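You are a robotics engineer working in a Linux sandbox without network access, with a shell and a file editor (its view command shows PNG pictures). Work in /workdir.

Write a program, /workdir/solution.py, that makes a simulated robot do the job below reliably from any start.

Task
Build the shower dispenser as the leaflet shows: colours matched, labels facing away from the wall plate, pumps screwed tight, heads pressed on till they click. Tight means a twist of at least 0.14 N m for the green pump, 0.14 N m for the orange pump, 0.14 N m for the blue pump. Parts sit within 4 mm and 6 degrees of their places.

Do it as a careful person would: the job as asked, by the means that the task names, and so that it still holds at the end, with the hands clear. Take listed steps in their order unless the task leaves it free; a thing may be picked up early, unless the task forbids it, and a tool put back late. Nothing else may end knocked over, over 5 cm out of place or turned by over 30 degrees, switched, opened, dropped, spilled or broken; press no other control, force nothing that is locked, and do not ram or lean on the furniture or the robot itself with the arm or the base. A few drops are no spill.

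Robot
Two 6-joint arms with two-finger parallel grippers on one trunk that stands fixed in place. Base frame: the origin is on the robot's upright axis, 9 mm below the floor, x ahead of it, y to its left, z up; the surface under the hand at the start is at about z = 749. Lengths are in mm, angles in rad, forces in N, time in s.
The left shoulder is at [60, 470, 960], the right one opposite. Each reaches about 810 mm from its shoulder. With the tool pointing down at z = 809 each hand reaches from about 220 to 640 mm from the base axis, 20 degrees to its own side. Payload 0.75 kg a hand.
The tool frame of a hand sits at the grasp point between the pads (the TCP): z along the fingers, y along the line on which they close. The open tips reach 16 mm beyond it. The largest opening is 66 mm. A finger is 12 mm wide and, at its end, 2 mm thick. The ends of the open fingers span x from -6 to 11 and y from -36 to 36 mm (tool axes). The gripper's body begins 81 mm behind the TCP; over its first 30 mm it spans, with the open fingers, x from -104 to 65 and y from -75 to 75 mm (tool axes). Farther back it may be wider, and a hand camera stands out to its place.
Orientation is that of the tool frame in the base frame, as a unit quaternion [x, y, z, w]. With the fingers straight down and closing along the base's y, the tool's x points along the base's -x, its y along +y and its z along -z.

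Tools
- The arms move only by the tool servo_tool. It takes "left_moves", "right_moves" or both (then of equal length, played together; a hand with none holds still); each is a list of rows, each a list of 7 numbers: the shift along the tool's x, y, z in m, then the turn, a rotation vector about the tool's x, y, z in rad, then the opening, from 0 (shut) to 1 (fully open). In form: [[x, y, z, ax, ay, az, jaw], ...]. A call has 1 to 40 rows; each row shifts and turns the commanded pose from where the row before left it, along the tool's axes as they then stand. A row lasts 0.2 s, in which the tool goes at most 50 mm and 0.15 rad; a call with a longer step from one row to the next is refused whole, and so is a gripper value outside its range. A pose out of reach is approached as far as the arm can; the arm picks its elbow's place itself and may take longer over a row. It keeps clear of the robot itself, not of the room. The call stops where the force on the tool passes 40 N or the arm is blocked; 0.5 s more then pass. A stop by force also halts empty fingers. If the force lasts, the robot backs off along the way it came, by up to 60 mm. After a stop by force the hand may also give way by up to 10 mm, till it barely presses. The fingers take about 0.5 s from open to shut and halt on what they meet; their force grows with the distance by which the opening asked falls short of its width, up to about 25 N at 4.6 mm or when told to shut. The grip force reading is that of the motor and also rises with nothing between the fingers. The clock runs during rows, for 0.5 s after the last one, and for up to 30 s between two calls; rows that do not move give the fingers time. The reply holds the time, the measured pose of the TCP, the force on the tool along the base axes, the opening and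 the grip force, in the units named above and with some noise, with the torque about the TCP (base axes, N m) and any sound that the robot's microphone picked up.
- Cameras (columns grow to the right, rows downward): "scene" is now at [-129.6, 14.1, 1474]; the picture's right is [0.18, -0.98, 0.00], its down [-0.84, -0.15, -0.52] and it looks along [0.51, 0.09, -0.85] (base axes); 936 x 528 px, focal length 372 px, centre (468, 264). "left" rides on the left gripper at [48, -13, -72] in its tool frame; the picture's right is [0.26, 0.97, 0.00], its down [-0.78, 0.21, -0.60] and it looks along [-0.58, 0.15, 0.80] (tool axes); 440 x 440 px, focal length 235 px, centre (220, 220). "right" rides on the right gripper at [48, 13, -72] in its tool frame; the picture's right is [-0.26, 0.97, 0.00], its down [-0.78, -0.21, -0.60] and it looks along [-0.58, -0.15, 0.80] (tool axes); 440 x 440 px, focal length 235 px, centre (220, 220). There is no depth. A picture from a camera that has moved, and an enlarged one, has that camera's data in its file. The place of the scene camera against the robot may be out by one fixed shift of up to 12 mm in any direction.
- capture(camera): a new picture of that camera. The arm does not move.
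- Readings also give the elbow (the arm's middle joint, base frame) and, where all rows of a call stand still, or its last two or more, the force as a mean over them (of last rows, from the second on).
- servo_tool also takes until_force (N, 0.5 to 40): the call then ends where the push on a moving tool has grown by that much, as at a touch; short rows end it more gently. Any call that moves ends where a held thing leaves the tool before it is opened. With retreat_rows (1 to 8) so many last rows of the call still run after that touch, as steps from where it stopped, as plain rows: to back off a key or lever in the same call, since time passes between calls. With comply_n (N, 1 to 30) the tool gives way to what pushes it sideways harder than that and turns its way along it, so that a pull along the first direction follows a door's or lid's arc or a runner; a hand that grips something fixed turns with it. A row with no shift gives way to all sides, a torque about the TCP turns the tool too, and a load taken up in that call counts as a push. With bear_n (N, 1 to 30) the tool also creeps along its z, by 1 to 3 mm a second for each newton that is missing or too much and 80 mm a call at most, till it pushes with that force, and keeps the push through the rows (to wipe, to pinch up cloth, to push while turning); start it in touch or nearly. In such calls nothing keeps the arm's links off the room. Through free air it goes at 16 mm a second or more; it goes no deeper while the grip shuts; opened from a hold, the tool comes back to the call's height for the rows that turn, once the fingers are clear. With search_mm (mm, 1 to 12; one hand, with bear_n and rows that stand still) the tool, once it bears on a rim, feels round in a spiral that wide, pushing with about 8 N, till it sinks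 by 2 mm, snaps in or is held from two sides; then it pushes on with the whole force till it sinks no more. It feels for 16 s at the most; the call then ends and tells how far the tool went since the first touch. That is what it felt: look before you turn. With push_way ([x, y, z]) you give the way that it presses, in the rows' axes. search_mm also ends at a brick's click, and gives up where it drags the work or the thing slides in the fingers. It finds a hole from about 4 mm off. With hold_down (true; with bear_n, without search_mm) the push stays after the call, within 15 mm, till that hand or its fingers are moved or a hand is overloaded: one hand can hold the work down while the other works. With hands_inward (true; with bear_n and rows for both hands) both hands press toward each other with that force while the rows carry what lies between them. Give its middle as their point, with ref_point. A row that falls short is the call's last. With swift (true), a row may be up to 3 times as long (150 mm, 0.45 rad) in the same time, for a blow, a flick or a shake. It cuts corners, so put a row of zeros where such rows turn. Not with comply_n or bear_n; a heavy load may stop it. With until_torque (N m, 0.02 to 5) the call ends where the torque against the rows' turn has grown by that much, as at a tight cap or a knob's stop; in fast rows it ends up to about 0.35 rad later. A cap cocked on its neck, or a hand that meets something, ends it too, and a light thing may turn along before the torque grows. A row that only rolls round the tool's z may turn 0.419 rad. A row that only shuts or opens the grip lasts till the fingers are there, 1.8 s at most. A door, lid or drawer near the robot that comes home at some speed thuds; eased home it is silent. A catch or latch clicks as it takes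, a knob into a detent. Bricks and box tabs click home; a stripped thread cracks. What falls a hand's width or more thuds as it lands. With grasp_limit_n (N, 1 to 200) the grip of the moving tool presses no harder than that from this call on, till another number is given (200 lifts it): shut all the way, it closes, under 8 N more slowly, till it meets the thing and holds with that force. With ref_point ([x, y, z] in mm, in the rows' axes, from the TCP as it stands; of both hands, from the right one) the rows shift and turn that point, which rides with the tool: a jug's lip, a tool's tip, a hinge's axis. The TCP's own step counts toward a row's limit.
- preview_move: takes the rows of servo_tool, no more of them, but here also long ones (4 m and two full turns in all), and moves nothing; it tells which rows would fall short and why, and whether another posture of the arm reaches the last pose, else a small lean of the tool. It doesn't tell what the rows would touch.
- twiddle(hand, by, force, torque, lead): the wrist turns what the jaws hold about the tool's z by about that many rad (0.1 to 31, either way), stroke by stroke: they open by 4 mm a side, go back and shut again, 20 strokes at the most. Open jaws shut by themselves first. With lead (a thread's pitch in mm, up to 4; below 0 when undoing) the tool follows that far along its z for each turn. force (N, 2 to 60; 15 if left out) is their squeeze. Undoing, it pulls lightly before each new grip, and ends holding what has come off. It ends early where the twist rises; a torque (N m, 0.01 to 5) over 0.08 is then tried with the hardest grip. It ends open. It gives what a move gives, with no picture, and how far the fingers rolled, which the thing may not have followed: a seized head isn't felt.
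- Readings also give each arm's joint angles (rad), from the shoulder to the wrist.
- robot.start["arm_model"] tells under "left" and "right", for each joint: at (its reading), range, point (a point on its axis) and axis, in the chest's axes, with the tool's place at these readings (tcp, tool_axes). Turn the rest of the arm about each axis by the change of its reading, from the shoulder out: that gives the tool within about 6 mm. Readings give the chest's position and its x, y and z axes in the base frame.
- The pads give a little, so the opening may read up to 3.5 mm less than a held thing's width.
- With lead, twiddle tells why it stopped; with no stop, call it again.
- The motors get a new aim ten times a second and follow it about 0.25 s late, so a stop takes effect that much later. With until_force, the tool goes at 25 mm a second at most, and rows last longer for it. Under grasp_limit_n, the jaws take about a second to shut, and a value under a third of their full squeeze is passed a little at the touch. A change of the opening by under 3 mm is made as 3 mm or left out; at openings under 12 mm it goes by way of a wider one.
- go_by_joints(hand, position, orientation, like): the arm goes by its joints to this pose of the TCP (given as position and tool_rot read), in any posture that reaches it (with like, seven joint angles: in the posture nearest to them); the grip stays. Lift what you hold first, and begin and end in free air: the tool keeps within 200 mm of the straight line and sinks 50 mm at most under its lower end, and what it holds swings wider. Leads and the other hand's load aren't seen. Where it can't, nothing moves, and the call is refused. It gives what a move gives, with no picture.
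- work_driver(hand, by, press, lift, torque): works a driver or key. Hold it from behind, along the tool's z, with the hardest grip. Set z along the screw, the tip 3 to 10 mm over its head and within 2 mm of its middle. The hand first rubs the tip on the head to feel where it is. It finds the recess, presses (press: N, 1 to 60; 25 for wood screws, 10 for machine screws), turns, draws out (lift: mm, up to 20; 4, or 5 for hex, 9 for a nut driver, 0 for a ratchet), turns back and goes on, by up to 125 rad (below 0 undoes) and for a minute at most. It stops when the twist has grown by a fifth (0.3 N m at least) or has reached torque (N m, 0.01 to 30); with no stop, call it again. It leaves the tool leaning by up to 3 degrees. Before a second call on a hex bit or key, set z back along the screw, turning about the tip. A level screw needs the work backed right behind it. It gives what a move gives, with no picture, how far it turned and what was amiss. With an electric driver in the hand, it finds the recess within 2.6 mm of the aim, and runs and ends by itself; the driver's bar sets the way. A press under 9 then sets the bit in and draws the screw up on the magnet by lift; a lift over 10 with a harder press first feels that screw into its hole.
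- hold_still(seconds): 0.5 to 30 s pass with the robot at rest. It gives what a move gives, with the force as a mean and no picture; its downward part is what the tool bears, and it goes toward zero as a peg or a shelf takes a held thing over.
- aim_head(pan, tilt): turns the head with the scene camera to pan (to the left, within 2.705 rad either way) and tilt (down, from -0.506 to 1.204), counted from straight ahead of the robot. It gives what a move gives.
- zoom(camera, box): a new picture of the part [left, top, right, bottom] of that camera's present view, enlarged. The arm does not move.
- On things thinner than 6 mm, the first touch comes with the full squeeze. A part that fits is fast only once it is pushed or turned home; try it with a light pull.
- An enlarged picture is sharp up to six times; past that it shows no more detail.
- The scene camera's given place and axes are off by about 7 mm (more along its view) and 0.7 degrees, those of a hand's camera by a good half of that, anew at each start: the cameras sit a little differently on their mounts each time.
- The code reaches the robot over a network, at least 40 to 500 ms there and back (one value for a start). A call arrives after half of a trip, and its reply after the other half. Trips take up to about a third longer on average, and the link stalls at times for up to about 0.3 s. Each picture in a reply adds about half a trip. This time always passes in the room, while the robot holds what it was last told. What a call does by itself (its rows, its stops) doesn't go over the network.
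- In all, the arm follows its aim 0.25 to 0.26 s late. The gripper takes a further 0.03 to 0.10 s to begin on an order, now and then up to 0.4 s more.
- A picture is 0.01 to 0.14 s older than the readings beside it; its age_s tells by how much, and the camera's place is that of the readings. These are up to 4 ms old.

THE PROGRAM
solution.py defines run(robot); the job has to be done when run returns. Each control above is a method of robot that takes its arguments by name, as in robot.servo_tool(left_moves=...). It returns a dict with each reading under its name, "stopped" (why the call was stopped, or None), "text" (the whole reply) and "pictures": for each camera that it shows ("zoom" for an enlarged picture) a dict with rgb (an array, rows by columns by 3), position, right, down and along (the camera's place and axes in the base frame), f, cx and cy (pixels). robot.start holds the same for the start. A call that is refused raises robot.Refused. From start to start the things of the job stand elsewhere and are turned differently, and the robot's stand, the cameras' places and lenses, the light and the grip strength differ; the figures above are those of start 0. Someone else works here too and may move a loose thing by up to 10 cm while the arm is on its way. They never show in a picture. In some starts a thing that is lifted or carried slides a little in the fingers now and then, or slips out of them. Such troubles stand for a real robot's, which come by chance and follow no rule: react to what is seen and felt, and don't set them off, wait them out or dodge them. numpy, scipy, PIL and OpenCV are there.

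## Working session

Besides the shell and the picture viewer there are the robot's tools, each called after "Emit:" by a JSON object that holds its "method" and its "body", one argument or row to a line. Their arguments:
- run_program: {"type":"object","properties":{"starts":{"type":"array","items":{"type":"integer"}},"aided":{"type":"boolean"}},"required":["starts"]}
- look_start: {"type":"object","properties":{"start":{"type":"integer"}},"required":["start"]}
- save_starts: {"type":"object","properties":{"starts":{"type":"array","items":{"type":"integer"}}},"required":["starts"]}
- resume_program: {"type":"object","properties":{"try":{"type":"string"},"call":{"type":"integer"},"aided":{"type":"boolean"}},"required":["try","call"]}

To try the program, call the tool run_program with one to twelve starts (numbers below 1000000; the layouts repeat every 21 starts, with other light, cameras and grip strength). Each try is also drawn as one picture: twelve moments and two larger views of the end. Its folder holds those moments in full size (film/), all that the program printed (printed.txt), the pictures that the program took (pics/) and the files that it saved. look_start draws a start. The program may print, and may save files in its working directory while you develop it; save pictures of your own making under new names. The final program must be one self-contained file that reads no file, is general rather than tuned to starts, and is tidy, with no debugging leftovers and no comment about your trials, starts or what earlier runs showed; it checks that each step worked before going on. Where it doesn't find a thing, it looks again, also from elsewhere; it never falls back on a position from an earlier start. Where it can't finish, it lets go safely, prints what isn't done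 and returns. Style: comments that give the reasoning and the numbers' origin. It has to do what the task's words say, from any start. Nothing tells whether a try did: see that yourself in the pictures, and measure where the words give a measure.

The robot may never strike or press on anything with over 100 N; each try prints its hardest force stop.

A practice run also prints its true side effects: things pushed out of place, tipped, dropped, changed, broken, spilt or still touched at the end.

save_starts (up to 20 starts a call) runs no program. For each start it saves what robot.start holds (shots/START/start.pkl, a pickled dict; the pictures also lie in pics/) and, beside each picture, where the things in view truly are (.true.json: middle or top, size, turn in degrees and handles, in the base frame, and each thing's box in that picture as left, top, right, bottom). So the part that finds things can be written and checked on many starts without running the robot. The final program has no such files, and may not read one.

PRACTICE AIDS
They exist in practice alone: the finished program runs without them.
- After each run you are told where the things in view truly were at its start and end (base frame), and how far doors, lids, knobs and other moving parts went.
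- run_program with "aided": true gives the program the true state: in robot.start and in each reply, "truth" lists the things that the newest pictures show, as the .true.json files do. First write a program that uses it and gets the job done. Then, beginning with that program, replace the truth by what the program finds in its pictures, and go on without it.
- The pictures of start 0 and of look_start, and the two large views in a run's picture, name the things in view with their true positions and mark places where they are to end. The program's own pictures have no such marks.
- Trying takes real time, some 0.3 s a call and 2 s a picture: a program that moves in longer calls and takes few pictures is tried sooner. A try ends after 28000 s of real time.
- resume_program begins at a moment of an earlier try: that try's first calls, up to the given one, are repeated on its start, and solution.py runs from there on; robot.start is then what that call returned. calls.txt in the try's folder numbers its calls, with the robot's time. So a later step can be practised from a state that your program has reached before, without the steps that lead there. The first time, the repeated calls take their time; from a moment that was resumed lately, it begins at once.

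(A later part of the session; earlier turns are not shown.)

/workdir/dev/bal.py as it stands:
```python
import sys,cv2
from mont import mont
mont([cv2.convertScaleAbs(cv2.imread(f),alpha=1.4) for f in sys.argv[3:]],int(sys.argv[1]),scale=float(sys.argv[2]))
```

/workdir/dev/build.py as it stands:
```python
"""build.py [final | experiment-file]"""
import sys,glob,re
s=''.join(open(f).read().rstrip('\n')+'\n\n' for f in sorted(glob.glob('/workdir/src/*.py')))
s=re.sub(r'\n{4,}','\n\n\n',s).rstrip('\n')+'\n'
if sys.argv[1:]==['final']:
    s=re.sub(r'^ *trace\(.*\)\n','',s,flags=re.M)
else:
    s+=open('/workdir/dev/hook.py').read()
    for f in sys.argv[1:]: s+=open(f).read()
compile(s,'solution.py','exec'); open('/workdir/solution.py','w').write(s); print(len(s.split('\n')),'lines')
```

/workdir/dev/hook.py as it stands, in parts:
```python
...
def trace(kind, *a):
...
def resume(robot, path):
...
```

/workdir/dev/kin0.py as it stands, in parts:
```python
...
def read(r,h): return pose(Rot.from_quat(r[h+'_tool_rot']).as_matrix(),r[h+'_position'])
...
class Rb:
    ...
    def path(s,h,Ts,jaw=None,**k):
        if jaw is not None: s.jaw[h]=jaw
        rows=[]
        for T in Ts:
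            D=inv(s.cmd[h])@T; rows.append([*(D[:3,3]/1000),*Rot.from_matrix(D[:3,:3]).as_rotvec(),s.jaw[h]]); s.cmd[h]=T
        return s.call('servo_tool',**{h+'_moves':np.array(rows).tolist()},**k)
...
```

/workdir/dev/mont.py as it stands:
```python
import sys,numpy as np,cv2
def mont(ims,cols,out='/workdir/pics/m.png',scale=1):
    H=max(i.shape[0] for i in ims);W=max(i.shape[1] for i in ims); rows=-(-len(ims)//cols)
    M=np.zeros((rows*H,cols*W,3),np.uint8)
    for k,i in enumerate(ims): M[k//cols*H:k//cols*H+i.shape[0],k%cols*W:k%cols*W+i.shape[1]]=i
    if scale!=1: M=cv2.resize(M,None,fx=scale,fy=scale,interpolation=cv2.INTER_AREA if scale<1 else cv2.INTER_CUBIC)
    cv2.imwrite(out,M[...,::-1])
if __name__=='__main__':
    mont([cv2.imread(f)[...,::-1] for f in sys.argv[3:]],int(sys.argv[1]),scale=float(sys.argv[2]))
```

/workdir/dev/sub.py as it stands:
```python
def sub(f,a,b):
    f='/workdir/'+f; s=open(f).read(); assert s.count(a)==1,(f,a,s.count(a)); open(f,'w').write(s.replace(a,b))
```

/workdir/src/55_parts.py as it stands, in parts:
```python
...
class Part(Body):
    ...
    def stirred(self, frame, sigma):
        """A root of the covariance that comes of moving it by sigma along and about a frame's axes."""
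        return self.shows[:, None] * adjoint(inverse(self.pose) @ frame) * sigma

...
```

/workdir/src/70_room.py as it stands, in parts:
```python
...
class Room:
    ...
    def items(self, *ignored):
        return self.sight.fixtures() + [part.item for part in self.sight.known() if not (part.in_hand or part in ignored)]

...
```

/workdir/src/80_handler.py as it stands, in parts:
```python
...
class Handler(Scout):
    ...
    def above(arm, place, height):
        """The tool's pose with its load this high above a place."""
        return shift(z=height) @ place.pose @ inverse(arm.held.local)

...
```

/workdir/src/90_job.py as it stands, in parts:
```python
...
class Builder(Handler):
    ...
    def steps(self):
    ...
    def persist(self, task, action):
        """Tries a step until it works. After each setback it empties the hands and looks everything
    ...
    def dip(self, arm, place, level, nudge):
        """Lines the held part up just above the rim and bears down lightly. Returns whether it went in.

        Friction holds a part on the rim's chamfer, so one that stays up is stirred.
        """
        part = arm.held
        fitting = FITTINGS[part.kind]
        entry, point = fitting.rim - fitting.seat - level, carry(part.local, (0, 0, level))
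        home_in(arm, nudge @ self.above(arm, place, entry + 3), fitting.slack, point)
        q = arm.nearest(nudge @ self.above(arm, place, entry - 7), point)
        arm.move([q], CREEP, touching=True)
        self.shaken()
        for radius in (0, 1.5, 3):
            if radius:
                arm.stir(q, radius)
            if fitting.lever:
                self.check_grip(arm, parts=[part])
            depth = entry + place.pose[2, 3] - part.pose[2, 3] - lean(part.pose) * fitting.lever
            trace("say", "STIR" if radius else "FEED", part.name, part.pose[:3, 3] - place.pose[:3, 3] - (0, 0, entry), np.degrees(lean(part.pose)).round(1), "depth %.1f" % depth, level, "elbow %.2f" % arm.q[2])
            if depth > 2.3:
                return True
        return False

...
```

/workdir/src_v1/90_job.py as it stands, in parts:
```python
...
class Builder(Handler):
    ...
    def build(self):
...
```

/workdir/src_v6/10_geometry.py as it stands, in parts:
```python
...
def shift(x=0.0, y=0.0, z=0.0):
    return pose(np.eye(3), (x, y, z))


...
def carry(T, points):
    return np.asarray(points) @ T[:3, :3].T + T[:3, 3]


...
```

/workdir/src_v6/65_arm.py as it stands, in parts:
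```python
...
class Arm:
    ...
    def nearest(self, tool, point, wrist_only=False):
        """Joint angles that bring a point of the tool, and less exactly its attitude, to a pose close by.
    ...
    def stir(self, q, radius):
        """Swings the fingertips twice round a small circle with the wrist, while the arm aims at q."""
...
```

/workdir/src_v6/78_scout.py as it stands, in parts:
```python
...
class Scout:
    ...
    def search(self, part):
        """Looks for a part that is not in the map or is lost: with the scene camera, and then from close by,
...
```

```bash
cd /workdir/dev; cat > /tmp/t2.py <<'EOF'
import glob,re,numpy as np
pairs={}; ok={}
for run in sorted(glob.glob('/workdir/runs/04[0-7]*')):
    try: L=open(run+'/trace.txt').read().split('\n')
    except: continue
    last=None
    for l in L:
        m=re.search(r'FEED (.*?) \[(.*?)\] \S+ depth (\S+) (\S+)',l)
        if 'gripped' in l: last=None
        if m:
            v=np.array(m[2].split(),float); k=(m[1].split()[-1],float(m[4])); d=float(m[3])
            ok.setdefault(k,[]).append((np.hypot(*v[:2]),d>2.3))
            if last and last[0]==(m[1],m[4]): pairs.setdefault(k,[]).append((*last[1][:2],*v[:2],d>2.3))
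            last=((m[1],m[4]),v)
for k,v in ok.items():
    v=np.array(v); print(k,len(v),'in at once %.2f'%v[:,1].mean(),'miss when not in %.1f'%np.median(v[v[:,1]==0,0]) if (v[:,1]==0).any() else '')
    p=np.array(pairs.get(k,[]))
    if len(p)>2:
        q=p[p[:,4]==0]
        print('    pairs',len(p),'second in',p[:,4].mean().round(2),'slope',((q[:,:2]*q[:,2:4]).sum()/(q[:,:2]**2).sum()).round(2) if len(q) else '')
EOF
python3 /tmp/t2.py; sed -n '/^388 /,/^404 /p' ../runs/047_start26/trace.txt | cut -c1-190
```

```text
('bottle', 0.0) 31 in at once 0.90 miss when not in 2.8
('plate', 12.0) 12 in at once 0.58 miss when not in 1.9
    pairs 3 second in 0.33 slope 0.47
('collar', 0.0) 31 in at once 0.74 miss when not in 2.6
    pairs 4 second in 0.75 slope 0.49
('pump', -112.0) 29 in at once 0.97 miss when not in 0.5
('pump', -21.0) 29 in at once 0.93 miss when not in 1.7
('pump', 0.0) 43 in at once 0.58 miss when not in 1.9
    pairs 14 second in 0.29 slope 0.7
('head', 0.0) 27 in at once 0.44 miss when not in 2.3
    pairs 3 second in 0.33 slope 1.39
388   639   look l bpu:0.69 bpu:0.69 in hand [-0.8 -0.1 -0.6 -0.2  0.2  0.1]
388   639   FEED blue pump [-0.2  0.7 -8.4] 0.6 depth 8.3 -21 elbow 1.66
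389   641     mv l   [453. 223. 899.] miss [-0.1 -0.9 -1.7] [ 3  3 -2 -3 -3  2] F [-12   3   2] op 32.7
390   641   look l pl:0.71 gpu:0.59 opu:0.63 bpu:0.72 bpu:0.73 gco:0.45 oco:0.61 ohe:0.82 in hand [-0.8 -0.2 -0.6 -0.2  0.3  0.1]
391   643     mv l   [454. 223. 895.] miss [ 0.5 -0.7  0.2] [ 1  2 -4 -1  1 -1] F [-12   2   1] op 32.7
392   644     mv l T [455. 223. 891.] miss [ 1.8 -1.3  6.7] [ -2 -10   0  16   3  -1] F [-8  3 10] op 32.7
393   644   look l bpu:0.63 bpu:0.64 in hand [-1.  -0.1 -0.6 -0.2  1.2  0.2]
393   644   FEED blue pump [ 2.1 -1.6  0. ] 0.5 depth -0.1 0 elbow 1.65
394   648     mv l T [455. 222. 891.] miss [ 2.  -2.4  6.4] [ 0 -5 -7 15  8  8] F [-9  2  9] op 32.7
395   648   look l bpu:0.67 bpu:0.68 in hand [-1.1 -0.1 -0.6 -0.2  1.9  0.2]
395   648   STIR blue pump [ 2.4 -2.2 -0.3] 0.4 depth 0.2 0 elbow 1.65
396   652     mv l T [455. 222. 890.] miss [ 1.6 -2.3  5.9] [-2 -3 -4 22 10  5] F [ 3  1 11] op 32.7
397   652   look l bpu:0.63 bpu:0.65 in hand [-1.5 -0.1 -0.7  0.   3.3  0.4]
397   652   STIR blue pump [ 1.5 -2.3 -0.7] 1.4 depth 0.4 0 elbow 1.65
398   654     mv l   [453. 225. 899.] miss [-0.4  0.1 -1.5] [ 0  4 -1 -2  2 -3] F [12 -3 -6] op 32.7
399   654   look l pl:0.79 gpu:0.63 opu:0.62 bpu:0.64 bpu:0.64 gco:0.31 gco:0.49 oco:0.58 bco:0.35 bco:0.32 ohe:0.83 in hand [-1.5 -0.1 -0.7  0.1  3.3  0.4]
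400   656     mv l   [453. 226. 896.] miss [0.3 0.9 1.1] [-3 -3  4  5  0  1] F [15 -3 -5] op 32.7
401   657     mv l   [452. 224. 894.] miss [-0.4  0.1 -0.2] [ 1  0  0 -3  0 -5] F [12 -2 -5] op 32.7
402   658     mv l T [454. 222. 890.] miss [ 1.3 -1.9  6.8] [  1 -10  -2  11   4   0] F [-10   3  11] op 32.7
403   658   look l bpu:0.55 bpu:0.56 in hand [-1.9 -0.2 -0.5  0.1  5.1  0.5]
403   658   FEED blue pump [ 1.  -1.5 -0.4] 1.4 depth 0.1 0 elbow 1.68
404   662     mv l T [453. 221. 890.] miss [ 0.7 -2.7  6.1] [ 2 -8  0 16  4 -4] F [-6  2  9] op 32.7
```

```bash
cd /workdir; cat > /tmp/f3.py <<'EOF'
import sys; sys.path.insert(0,'/workdir/dev')
from sub import sub
sub('src/90_job.py','''        Friction holds a part on the rim's chamfer, so one that stays up is stirred.
''','''        Friction holds a part on the rim's chamfer, so one that stays up is stirred, with the wrist
        taking back what the push has swung it aside.
''')
sub('src/90_job.py','''        q = arm.nearest(nudge @ self.above(arm, place, entry - 7), point)
''','''        tool = nudge @ self.above(arm, place, entry - 7)
        q = arm.nearest(tool, point)
''')
sub('src/90_job.py','''            if radius:
                arm.stir(q, radius)
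''','''            if radius:
                back = np.clip(carry(tool, point) - carry(part.pose, (0, 0, level)), -2.5, 2.5)[:2]
                q = q + arm.nearest(shift(*back) @ arm.model.pose, point, wrist_only=True) - arm.q
                arm.stir(q, radius)
''')
EOF
python3 /tmp/f3.py; ls runs/047_start22 runs/047_start27 runs/047_start26 | tr '\n' ' '; grep -E "STAGE|SETBACK" runs/047_start22/trace.txt | tail -22 | cut -c1-150;  grep -E "STAGE|SETBACK" runs/047_start27/trace.txt | head -14 | cut -c1-150
```

```text
runs/047_start22: bal calls.txt film film.png log.pkl pics printed.txt solution.py state_033.pkl state_090.pkl state_122.pkl state_147.pkl state_169.pkl state_181.pkl state_213.pkl state_237.pkl state_277.pkl state_300.pkl state_339.pkl state_371.pkl state_422.pkl state_483.pkl state_532.pkl state_583.pkl state_646.pkl state_693.pkl state_716.pkl state_749.pkl state_759.pkl state_769.pkl state_779.pkl state_789.pkl state_799.pkl state_809.pkl state_816.pkl trace.txt  runs/047_start26: bal calls.txt film film.png log.pkl pics printed.txt solution.py state_033.pkl state_053.pkl state_086.pkl state_111.pkl state_134.pkl state_200.pkl state_227.pkl state_250.pkl state_274.pkl state_308.pkl state_345.pkl state_454.pkl state_501.pkl state_553.pkl state_587.pkl state_644.pkl state_716.pkl state_786.pkl state_841.pkl state_907.pkl state_908.pkl trace.txt  runs/047_start27: bal calls.txt film film.png log.pkl pics printed.txt solution.py state_033.pkl state_052.pkl state_074.pkl state_141.pkl state_163.pkl state_186.pkl state_196.pkl state_212.pkl state_221.pkl state_238.pkl state_254.pkl state_263.pkl state_280.pkl state_289.pkl state_306.pkl state_312.pkl trace.txt 583   982 STAGE screw the blue pump tight cpu 75
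646  1079 STAGE press the green head on cpu 81
693  1178 SETBACK the orange head is not at its place ['fit_head', 'fit']
693  1178 STAGE setback cpu 94
716  1232 SETBACK the orange head does not sit right ['fit_head', 'fit']
716  1232 STAGE setback cpu 107
749  1287 SETBACK the orange head is not on its pump ['fit_head', 'look_down_on']
749  1287 STAGE setback cpu 124
759  1306 SETBACK no grasp takes the orange head to its place ['fit_head', 'fit', 'bring', 'pick', 'choose_grasp', 'cheapest']
759  1306 STAGE setback cpu 130
769  1319 SETBACK no grasp takes the orange head to its place ['fit_head', 'fit', 'bring', 'pick', 'choose_grasp', 'cheapest']
769  1319 STAGE setback cpu 135
779  1331 SETBACK no grasp takes the orange head to its place ['fit_head', 'fit', 'bring', 'pick', 'choose_grasp', 'cheapest']
779  1331 STAGE setback cpu 140
789  1342 SETBACK no grasp takes the orange head to its place ['fit_head', 'fit', 'bring', 'pick', 'choose_grasp', 'cheapest']
789  1342 STAGE setback cpu 145
799  1354 SETBACK no grasp takes the orange head to its place ['fit_head', 'fit', 'bring', 'pick', 'choose_grasp', 'cheapest']
799  1354 STAGE setback cpu 149
809  1365 SETBACK no grasp takes the orange head to its place ['fit_head', 'fit', 'bring', 'pick', 'choose_grasp', 'cheapest']
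809  1365 STAGE setback cpu 154
816  1369 STAGE take the left hand away cpu 157
816  1369 STAGE take the right hand away cpu 157
 33    80 STAGE find the parts cpu 16
 33    80 STAGE get at the parts cpu 16
 52   127 STAGE stand the bracket within reach cpu 22
 74   161 SETBACK the left arm was stopped: stopped in row 4 (left hand): the force on the tool passed its limit at 42 N (the readings are from after 
 74   161 STAGE setback cpu 26
141   259 STAGE put the green bottle in cpu 45
163   292 STAGE put the orange bottle in cpu 47
186   333 STAGE put the blue bottle in cpu 49
196   344 SETBACK no grasp takes the plate to its place ['fit_plate', 'fit', 'bring', 'pick', 'choose_grasp', 'cheapest']
196   344 STAGE setback cpu 56
212   369 SETBACK no grasp takes the plate to its place ['fit_plate', 'fit', 'bring', 'pick', 'choose_grasp', 'cheapest']
212   369 STAGE setback cpu 66
221   387 SETBACK no grasp takes the plate to its place ['fit_plate', 'fit', 'bring', 'pick', 'choose_grasp', 'cheapest']
221   387 STAGE setback cpu 71
```

```bash
cd /workdir; cat > dev/r.sh <<'EOF'
#!/bin/bash
# r.sh run/state first last : experiment that resumes and runs these steps
cat > /workdir/dev/e_tmp.py <<E2

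def experiment(robot):
    H = resume(robot, '$1.pkl')
    $4
    for s in H.steps()[$2:$3]: H.persist(*s)
E2
python3 /workdir/dev/build.py /workdir/dev/e_tmp.py
EOF
chmod +x dev/r.sh; dev/r.sh 047_start22/state_759 -2 -1
```

```text
2742 lines
```

Emit:
{"method": "resume_program", "body": {
  "try": "047_start22",
  "call": 759,
  "aided": true
}}

```text
start 22: the program ran to its end; ended at 1532 s after 150 calls; force stops 0; side effects: none; picture: runs/048_start22/film.png
truly, at the start (base frame, mm): dispenser bracket middle [586.0, -101.0, 781.0], turned 116.0 degrees; shampoo bottle middle [567.0, 359.0, 819.0], turned -20.0 degrees; green collar middle [632.0, 240.0, 751.0], turned -168.0 degrees; conditioner bottle middle [548.0, 80.0, 819.0], turned 163.0 degrees; orange collar middle [400.0, 301.0, 751.0], turned -175.0 degrees; body wash bottle middle [451.0, 124.0, 819.0], turned -92.0 degrees; blue collar middle [309.0, 330.0, 751.0], turned 23.0 degrees; neck plate middle [304.0, 81.0, 754.0], turned -86.0 degrees; green pump middle [375.0, -308.0, 758.0], turned 152.0 degrees; green pump head middle [465.0, -212.0, 755.0], turned -39.0 degrees; orange pump middle [365.0, -185.0, 758.0], turned -89.0 degrees; orange pump head middle [455.0, -275.0, 755.0], turned 73.0 degrees; blue pump middle [330.0, -367.0, 758.0], turned 133.0 degrees; blue pump head middle [406.0, -26.0, 755.0], turned 151.0 degrees
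truly, at the end (base frame, mm): dispenser bracket middle [320.0, 127.0, 781.0], turned 90.0 degrees; shampoo bottle middle [323.0, 53.0, 823.0], turned 91.0 degrees; green collar middle [323.0, 52.0, 874.0], turned 137.0 degrees; conditioner bottle middle [321.0, 128.0, 823.0], turned 90.0 degrees; orange collar middle [322.0, 128.0, 874.0], turned -81.0 degrees; body wash bottle middle [321.0, 203.0, 823.0], turned 90.0 degrees; blue collar middle [321.0, 202.0, 874.0], turned 127.0 degrees; neck plate middle [322.0, 128.0, 861.0], turned -89.0 degrees; green pump middle [323.0, 53.0, 843.0], turned -29.0 degrees; green pump head middle [334.0, 53.0, 919.0], turned 92.0 degrees; orange pump middle [321.0, 128.0, 843.0], turned 74.0 degrees; orange pump head middle [346.0, 87.0, 878.0], turned -95.0 degrees; blue pump middle [321.0, 203.0, 843.0], turned -113.0 degrees; blue pump head middle [406.0, -26.0, 755.0], turned 151.0 degrees
Trying to press the orange head on: the orange head is not at its place
Trying to press the orange head on: the orange head is not where it was
Trying to press the orange head on: the orange head is not where it was
Trying to press the orange head on: the orange head is not where it was
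Trying to press the orange head on: the orange head is not where it was
Trying to press the orange head on: the orange head is not where it was
Trying to press the orange head on: the orange head is not where it was
Trying to press the orange head on: the orange head is not where it was
Trying to press the orange head on: the orange head is not where it was
```

```bash
cd /workdir; grep -vE "  mv " runs/048_start22/trace.txt | cut -c1-200 | head -60
```

```text
759     0  plan orange head left w 44 at [262.  525.2 760.3] tilt 40 q [ 0.2  0.5  2.4 -0.7  0.9 -0.3] cost 1.6
761  1312   look l ohe:0.68 ohe:0.68
761  1312  plan orange head left w 44 at [263.2 524.8 760.3] tilt 40 q [ 0.2  0.5  2.4 -0.7  0.9 -0.3] cost 1.1
765  1317   look l ohe:0.76
768  1320  gripped orange head 43.6 of 44 force 33.1
770  1322   look l ohe:1.05 in hand [ 0.8 -0.7  0.3 -1.3 -7.   1.2]
770  1322  bring orange head relay [430.  330.  754.9] 71
772  1329   look l ohe:0.98 in hand [ 0.9 -0.8  0.3 -1.4 -7.3  1.2]
778  1335   look l ohe:0.69 ohe:0.68
778  1335  plan orange head left w 44 at [453.1 342.  762.5] tilt 50 q [ 0.   0.9  1.5  0.7  1.4 -2.5] cost 1.8
780  1342   look l obo:0.51 bbo:0.81 br:0.66 pl:0.13 opu:0.43 bpu:0.53 ohe:0.83 LOST ['pl']
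780  1342  plan orange head left w 44 at [452.3 341.7 762.5] tilt 50 q [-0.   0.9  1.5  0.7  1.4 -2.5] cost 1.2
783  1345   look l ohe:0.70
786  1349  gripped orange head 43.6 of 44 force 32.5
788  1350   look l gbo:0.19 gbo:0.20 obo:0.38 obo:0.37 bbo:0.64 br:0.46 gpu:0.50 opu:0.41 opu:0.44 bpu:0.67 ghe:0.26 ghe:0.27 ohe:0.92 LOST ['gbo'] in hand [ 1.9  0.5 -1.9  0.7 -5.4  0.3]
788  1350  bring orange head GOAL [317.4 126.6 913.4] 93
790  1357   look l pl:0.67 gpu:0.68 bpu:0.81 gco:0.55 bco:0.75 ghe:0.81 ohe:1.08 bhe:0.82 in hand [ 2.2  0.7 -1.9  1.4 -7.2  0.7]
793  1360   look l pl:0.77 gpu:0.54 bpu:0.75 gco:0.31 gco:0.31 oco:0.79 bco:0.76 ghe:0.80 ohe:0.99 bhe:0.80 opu:0.78 opu:0.78 in hand [ 2.4  0.8 -1.8  1.7 -8.3  0.8]
794  1360   look l pl:0.82 opu:0.78 gco:0.41 gco:0.41 oco:0.73 ohe:0.75 ohe:0.79 in hand [ 2.5  0.9 -1.5  2.1 -9.1  1.1]
800  1370   FEED orange head [-0.1  0.  -0.9] 0.7 depth 0.9 0 elbow 1.11
801  1373   STIR orange head [-1.  -1.2 -2.2] 0.6 depth 2.2 0 elbow 1.11
802  1377   STIR orange head [-0.5 -0.8 -2.5] 0.3 depth 2.5 0 elbow 1.11
803  1378   DOWN [-0.9 -1.8  1.4]
806  1381   look l br:0.60 pl:0.51 gpu:0.46 opu:0.58 bpu:0.79 gco:0.09 gco:0.09 oco:0.82 bco:0.80 ghe:0.78 bhe:0.79 ohe:0.04 ohe:0.02 LOST ['gco', 'ohe']
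807  1381   look l br:0.74 pl:0.63 opu:0.67 oco:0.83 bco:0.75 ohe:0.05 ohe:0.01 LOST ['ohe']
809  1388   look l gbo:0.30 gbo:0.16 obo:0.51 br:0.34 br:0.36 pl:0.70 gpu:0.27 gpu:0.27 opu:0.50 gco:0.00 oco:0.57 ghe:0.63 bhe:0.79 ohe:0.00 ohe:0.20!25 LOST ['gco', 'ohe']
810  1388   look l gbo:0.12 gbo:0.04 pl:0.52 gpu:0.34 gpu:0.37 opu:0.62 gco:0.02 gco:0.02 oco:0.47 ghe:0.68 ohe:0.00 ohe:0.20!19 LOST ['gbo', 'gco', 'ohe']
812  1393   look l pl:0.55 opu:0.48 bpu:0.57 oco:0.78 ghe:0.83 bhe:0.75 ohe:0.00 ohe:0.01 LOST ['ohe']
813  1393   look l pl:0.35 pl:0.36 opu:0.57 gco:0.28 gco:0.30 oco:0.80 ghe:0.85 bhe:0.77!13 ohe:0.00 ohe:0.02 LOST ['ohe']
815  1395   look l pl:0.52 opu:0.50 oco:0.81 ghe:0.84 bhe:0.72
816  1395   look l pl:0.29 pl:0.31 opu:0.59 gco:0.16 gco:0.16 oco:0.77 ghe:0.85 bhe:0.78 ohe:0.34!14 ohe:0.00 LOST ['gco']
818  1401   look l br:0.46 pl:0.65 gpu:0.45 opu:0.69 bpu:0.80 gco:0.05 gco:0.05 oco:0.52 bco:0.59 ghe:0.78 bhe:0.79 ohe:0.10 ohe:0.13 LOST ['gco', 'ohe']
819  1401   look l br:0.39 br:0.52 pl:0.61 gpu:0.47 opu:0.74 gco:0.04 gco:0.02 oco:0.37 oco:0.40 bco:0.78 ohe:0.13!13 ohe:0.03 LOST ['gco', 'ohe']
821  1409   look l obo:0.20 br:0.48 pl:0.56 gpu:0.56 opu:0.80 bpu:0.81 gco:0.60 oco:0.82 bco:0.81 ghe:0.77 bhe:0.85 LOST ['obo']
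822  1409   look l opu:0.73 oco:0.80 bco:0.81
822  1409 SETBACK the orange head is not at its place ['fit_head', 'fit']
822  1409 STAGE setback cpu 17
829  1414   look s br:0.62 pl:0.64 gpu:0.56 opu:0.79 bpu:0.81 gco:0.81 oco:0.82 bco:0.82 ghe:0.79 ohe:0.08 ohe:0.27 bhe:0.84 +ohe:0.73
829  1414  plan orange head left w 44 at [433.1  98.7 763.3] tilt 0 q [ 0.8  0.9  1.2 -0.   1.   0.4] cost 0.5
831  1424   look l bhe:0.71 ohe:0.00 ohe:0.00 LOST ['ohe']
832  1424   look l ohe:0.00 ohe:0.00 LOST ['ohe']
832  1424 SETBACK the orange head is not where it was ['fit_head', 'fit', 'bring', 'pick', 'confirm']
832  1424 STAGE setback cpu 22
839  1430   look s br:0.62 pl:0.61 gpu:0.61 opu:0.83 bpu:0.81 gco:0.80 oco:0.82 bco:0.82 ghe:0.80 ohe:0.61!28 ohe:0.70 bhe:0.84
839  1430  plan orange head left w 44 at [432.1 101.2 763.3] tilt 0 q [ 0.8  0.8  1.2 -0.   1.   0.4] cost 0.5
841  1439   look l bhe:0.74 ohe:0.00 ohe:0.00 LOST ['ohe']
842  1439   look l ohe:0.00 ohe:0.00 LOST ['ohe']
842  1439 SETBACK the orange head is not where it was ['fit_head', 'fit', 'bring', 'pick', 'confirm']
842  1439 STAGE setback cpu 27
849  1444   look s br:0.63 pl:0.61 gpu:0.61 opu:0.83 bpu:0.80 gco:0.81 oco:0.82 bco:0.82 ghe:0.81 ohe:0.70 bhe:0.84
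849  1444  plan orange head left w 44 at [432.  101.2 763.3] tilt 0 q [ 0.8  0.8  1.2 -0.   1.   0.4] cost 0.5
851  1454   look l bhe:0.74 ohe:0.00 ohe:0.00 LOST ['ohe']
852  1454   look l ohe:0.00 ohe:0.00 LOST ['ohe']
852  1454 SETBACK the orange head is not where it was ['fit_head', 'fit', 'bring', 'pick', 'confirm']
852  1454 STAGE setback cpu 32
859  1459   look s br:0.61 pl:0.61 gpu:0.60 opu:0.83 bpu:0.81 gco:0.80 oco:0.82 bco:0.82 ghe:0.81 ohe:0.70 bhe:0.84
859  1459  plan orange head left w 44 at [432.  101.2 763.3] tilt 0 q [ 0.8  0.8  1.2 -0.   1.   0.4] cost 0.5
861  1468   look l bhe:0.72 ohe:0.00 ohe:0.00 LOST ['ohe']
862  1468   look l ohe:0.00 ohe:0.00 LOST ['ohe']
862  1468 SETBACK the orange head is not where it was ['fit_head', 'fit', 'bring', 'pick', 'confirm']
```

```bash
cd /workdir; sed -n '/^794 /,/^806 /p' runs/048_start22/trace.txt | cut -c1-170; R=runs/048_start22/bal; python3 dev/bal.py 4 1 $R/790.png $R/793.png $R/794.png $R/806.png $R/807.png $R/810.png $R/813.png $R/819.png; sed -n '/^666 /,/^680 /p' runs/047_start22/trace.txt | cut -c1-170
```

```text
794  1360   look l pl:0.82 opu:0.78 gco:0.41 gco:0.41 oco:0.73 ohe:0.75 ohe:0.79 in hand [ 2.5  0.9 -1.5  2.1 -9.1  1.1]
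795  1364     mv l   [332. 114. 952.] miss [ 1.5 -2.4  1.5] [ -1  11 -26   1  13  -8] F [ 0 -2  4] op 43.6
796  1366     mv l   [331. 118. 939.] miss [-0.4  1.3 -4.3] [ 0  2 13  0 -9  2] F [  8 -14   8] op 43.6
797  1366     mv l   [330. 117. 947.] miss [-0.8  0.7  3.4] [  0 -10   5   3   0   4] F [ 10 -19   0] op 43.6
798  1367     mv l   [332. 117. 945.] miss [1.1 0.4 1.5] [ 0  0 -3 -6  3  0] F [ 10 -17   0] op 43.6
799  1368     mv l   [330. 117. 944.] miss [-0.3  0.1 -0.4] [ 0  0  1  1  0 -1] F [ 4 -8 -4] op 43.6
800  1370     mv l T [331. 117. 940.] miss [0.1 0.2 6.1] [  1 -10  -4  -3   7  -7] F [-4  6 11] op 43.6
800  1370   FEED orange head [-0.1  0.  -0.9] 0.7 depth 0.9 0 elbow 1.11
801  1373     mv l T [329. 115. 938.] miss [-1.6 -1.3  4.5] [ 5 -5 -7 -1  9 -2] F [ 1 -3 12] op 43.3
801  1373   STIR orange head [-1.  -1.2 -2.2] 0.6 depth 2.2 0 elbow 1.11
802  1377     mv l T [330. 115. 938.] miss [-1.9 -2.2  4. ] [ 7 -5 -6 -1  5  1] F [ 3 -6 12] op 43.3
802  1377   STIR orange head [-0.5 -0.8 -2.5] 0.3 depth 2.5 0 elbow 1.11
803  1378     mv l T [330. 115. 938.] miss [-0.8 -1.6  1.2] [ 2 -1 -4  4  0  0] F [-7 13  1] op 43.3
803  1378   DOWN [-0.9 -1.8  1.4]
805  1381     mv l   [ 327.   94. 1008.] miss [-0.8 -1.2 -1.5] [ 2  5 -5  2  2  3] F [-9 19 -5] op 56.3
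806  1381   look l br:0.60 pl:0.51 gpu:0.46 opu:0.58 bpu:0.79 gco:0.09 gco:0.09 oco:0.82 bco:0.80 ghe:0.78 bhe:0.79 ohe:0.04 ohe:0.02 LOST ['gco', 'ohe']
666  1119     mv r   [311. 127. 935.] miss [-1.3  0.  -1.4] [ 2  0  4 -2 -1  1] F [2 8 4] op 20.5
667  1120     mv r   [311. 127. 935.] miss [-1.2 -0.1 -0.3] [  1  -1   0   6   2 -10] F [ -5 -15   0] op 20.5
668  1121     mv r   [312. 128. 936.] miss [0.2 1.  1.2] [ 1  2 -7 -2  2  8] F [1 4 3] op 20.5
669  1122     mv r T [313. 128. 933.] miss [0.9 0.9 5.9] [ 1 -6 -3 -8 -1  5] F [1 4 5] op 20.5
669  1122   FEED orange head [ 0.7  0.9 -1.3] 0.5 depth 1.3 0 elbow 0.96
670  1126     mv r T [313. 127. 929.] miss [ 1.1 -0.1  2.2] [-1 -2 -2 -1  1 -8] F [0 3 4] op 20.5
670  1126   STIR orange head [ 1.3 -0.1 -4.2] 0.5 depth 4.2 0 elbow 0.96
671  1127     mv r T [313. 127. 934.] miss [0.7 0.3 4.3] [  0  -2  -8   0   7 -10] F [ 2  8 -6] op 20.5
671  1127   DOWN [ 0.9 -0.   3.8]
673  1130     mv r   [ 292.  114. 1011.] miss [0.4 0.5 4.6] [ 0 -5 -3 -3 -2 -2] F [ 1  3 -8] op 33.4
674  1130   look r br:0.65 pl:0.55 bpu:0.81 oco:0.79 bco:0.80 bhe:0.86 ohe:0.25!19 ohe:0.09 LOST ['ohe']
675  1130   look r br:0.67 pl:0.65 opu:0.65 bpu:0.64 oco:0.79 bco:0.79 ohe:0.04 ohe:0.22 LOST ['ohe']
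677  1142     mv r   [ 299. -643. 1062.] miss [-0.7 -1.1  2.4] [-3  1 -9 -2  9 -2] F [ 9 -6  3] op 33.4
678  1148     mv l   [335. 183. 982.] miss [ 3.4  0.9 -1.1] [-5  8 -7 -4  0  0] F [0 1 4] op 65.8
679  1148   look l pl:0.56 opu:0.52 bpu:0.59 oco:0.79 ghe:0.85 bhe:0.64 ohe:0.02 ohe:0.01 LOST ['ohe']
680  1148   look l pl:0.48 opu:0.58 gco:0.11 oco:0.79 ghe:0.85 bhe:0.63 ohe:0.10!27 ohe:0.12!13 LOST ['ohe']
```

View /workdir/pics/m.png

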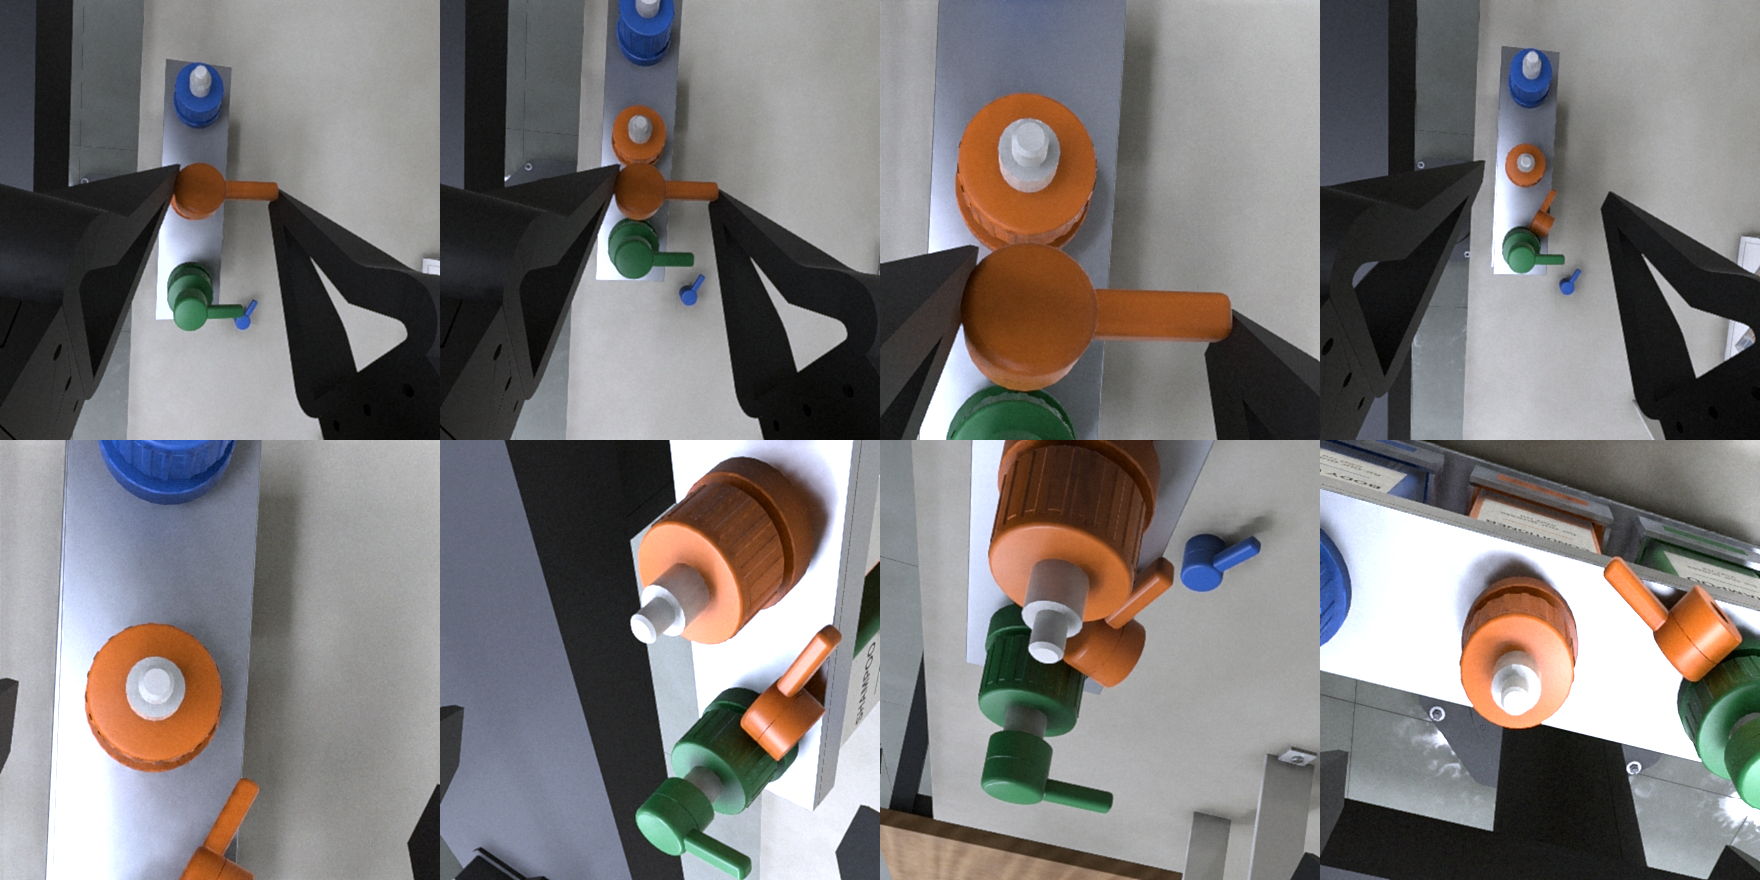

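```bash
cd /workdir/dev; cat > hd.py <<'EOF'
import glob,re,sys,numpy as np
kind=sys.argv[2] if len(sys.argv)>2 else 'head'
for run in sorted(glob.glob('/workdir/runs/%s*'%sys.argv[1])):
    try: L=open(run+'/trace.txt').read().split('\n')
    except: continue
    out=[];cur=[]
    for l in L:
        if m:=re.search(r'plan \w+ %s \w+ w (\d+).*tilt (\d+)'%kind,l): cur=['w%s t%s:'%(m[1],m[2])]
        if m:=re.search(r'(FEED|STIR) \w+ %s .* depth (\S+)'%kind,l): cur.append(('|' if m[1]=='FEED' else '')+m[2])
        if re.search(r'RESULT \w+ %s'%kind,l): out.append(' '.join(cur)); cur=[]
        if re.search(r'SETBACK the \w+ %s (is not at|does not)'%kind,l): out.append(' '.join(cur)+' FAIL'); cur=[]
    if out: print(run[14:],';  '.join(out))
EOF
python3 hd.py 0
```

```text
034_start0 w22 t20: |3.6;  w22 t0: |3.8;  w22 t20: |1.3 |4.3
034_start9 w22 t10: |3.7;  w22 t10: |0.7 |3.8;  w22 t20: |5.7
035_start3 w22 t20: |-0.1 |-0.1 |0.0 |-0.4 |1.2 |1.1 |0.9 |0.2 FAIL;  w22 t20: |-0.3 |-1.0 |-0.5 |-0.5 |-2.1 |-1.5 |-1.4 |-2.0 FAIL;  w22 t20: |-0.1 |-0.4 |-0.6 |-0.3 |-1.0 |-0.9 |-1.7 |-2.0 FAIL;  w22 t20: |0.3 |-0.4 |-0.1 |0.3 |0.4 |0.5 |0.8 |-0.8 FAIL;  w22 t20: |-0.4 |-0.2 |0.0 |-0.3 |-0.9 |-0.9 |-0.8 |-1.2 FAIL;  w22 t20: |0.4 |-0.4 |4.1;  w22 t20: |1.8 |1.4 |0.5 |3.0;  w22 t20: |3.2
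035_start4 w22 t10: |0.6 |2.5
042_start15 w22 t20: |-4.9 |0.8 |2.0 |-0.3 |0.9 |-0.5 |2.0 |-0.1 |0.5 FAIL;  w22 t20: |1.2 |0.1 |1.7 |-0.0 |1.3 |1.5 |0.9 |-0.2 |0.4 FAIL;  w22 t20: |1.0 |0.1 |1.2 |0.0 |0.5 |0.8 |-0.0 |0.3 |0.7 FAIL;  w22 t20: |0.5 |-0.0 |0.8 |0.0 |1.9 |0.0 |1.3 |0.9 |0.5 FAIL;  w22 t30: |1.5 |-1.7 |2.1 |3.6;  w22 t40: |0.0 |3.1;  w22 t20: |-0.0 |4.1
042_start8 w22 t20: |3.6;  w22 t10: |1.2 |1.3 |4.1;  w22 t8: |3.6
045_start12 w22 t20: |2.9;  w22 t20: |0.6 3.3;  w22 t20: |2.5
045_start14 w22 t0: |3.3;  w22 t0: |2.8;  w22 t0: |3.1
045_start17 w22 t2: |3.7;  w22 t20: |1.3 2.2 3.1;  w22 t10: |1.4 4.1
046_start2 w22 t30: |0.7 4.4
047_start22 w22 t20: |0.8 1.0 0.9 |0.6 1.0 4.1;  w22 t40: |1.3 4.2 FAIL;  ;   FAIL
047_start25 w22 t10: |3.0;  w22 t20: |0.7 1.3 5.2;  w22 t0: |3.2
047_start26 w22 t40: |-0.2 -0.1 -0.1 |-0.1 -0.7 3.1;  w22 t20: |-0.0 0.3 0.4 |3.3;  w22 t20: |0.9 3.6
047_start28 w22 t10: |1.6 4.1;  w22 t0: |1.6 3.9;  w22 t20: |2.5
047_start31 w22 t10: |3.9;  w22 t10: |3.7;  w22 t0: |0.9 1.3 4.2
048_start22 w44 t50: |0.9 2.2 2.5 FAIL
```

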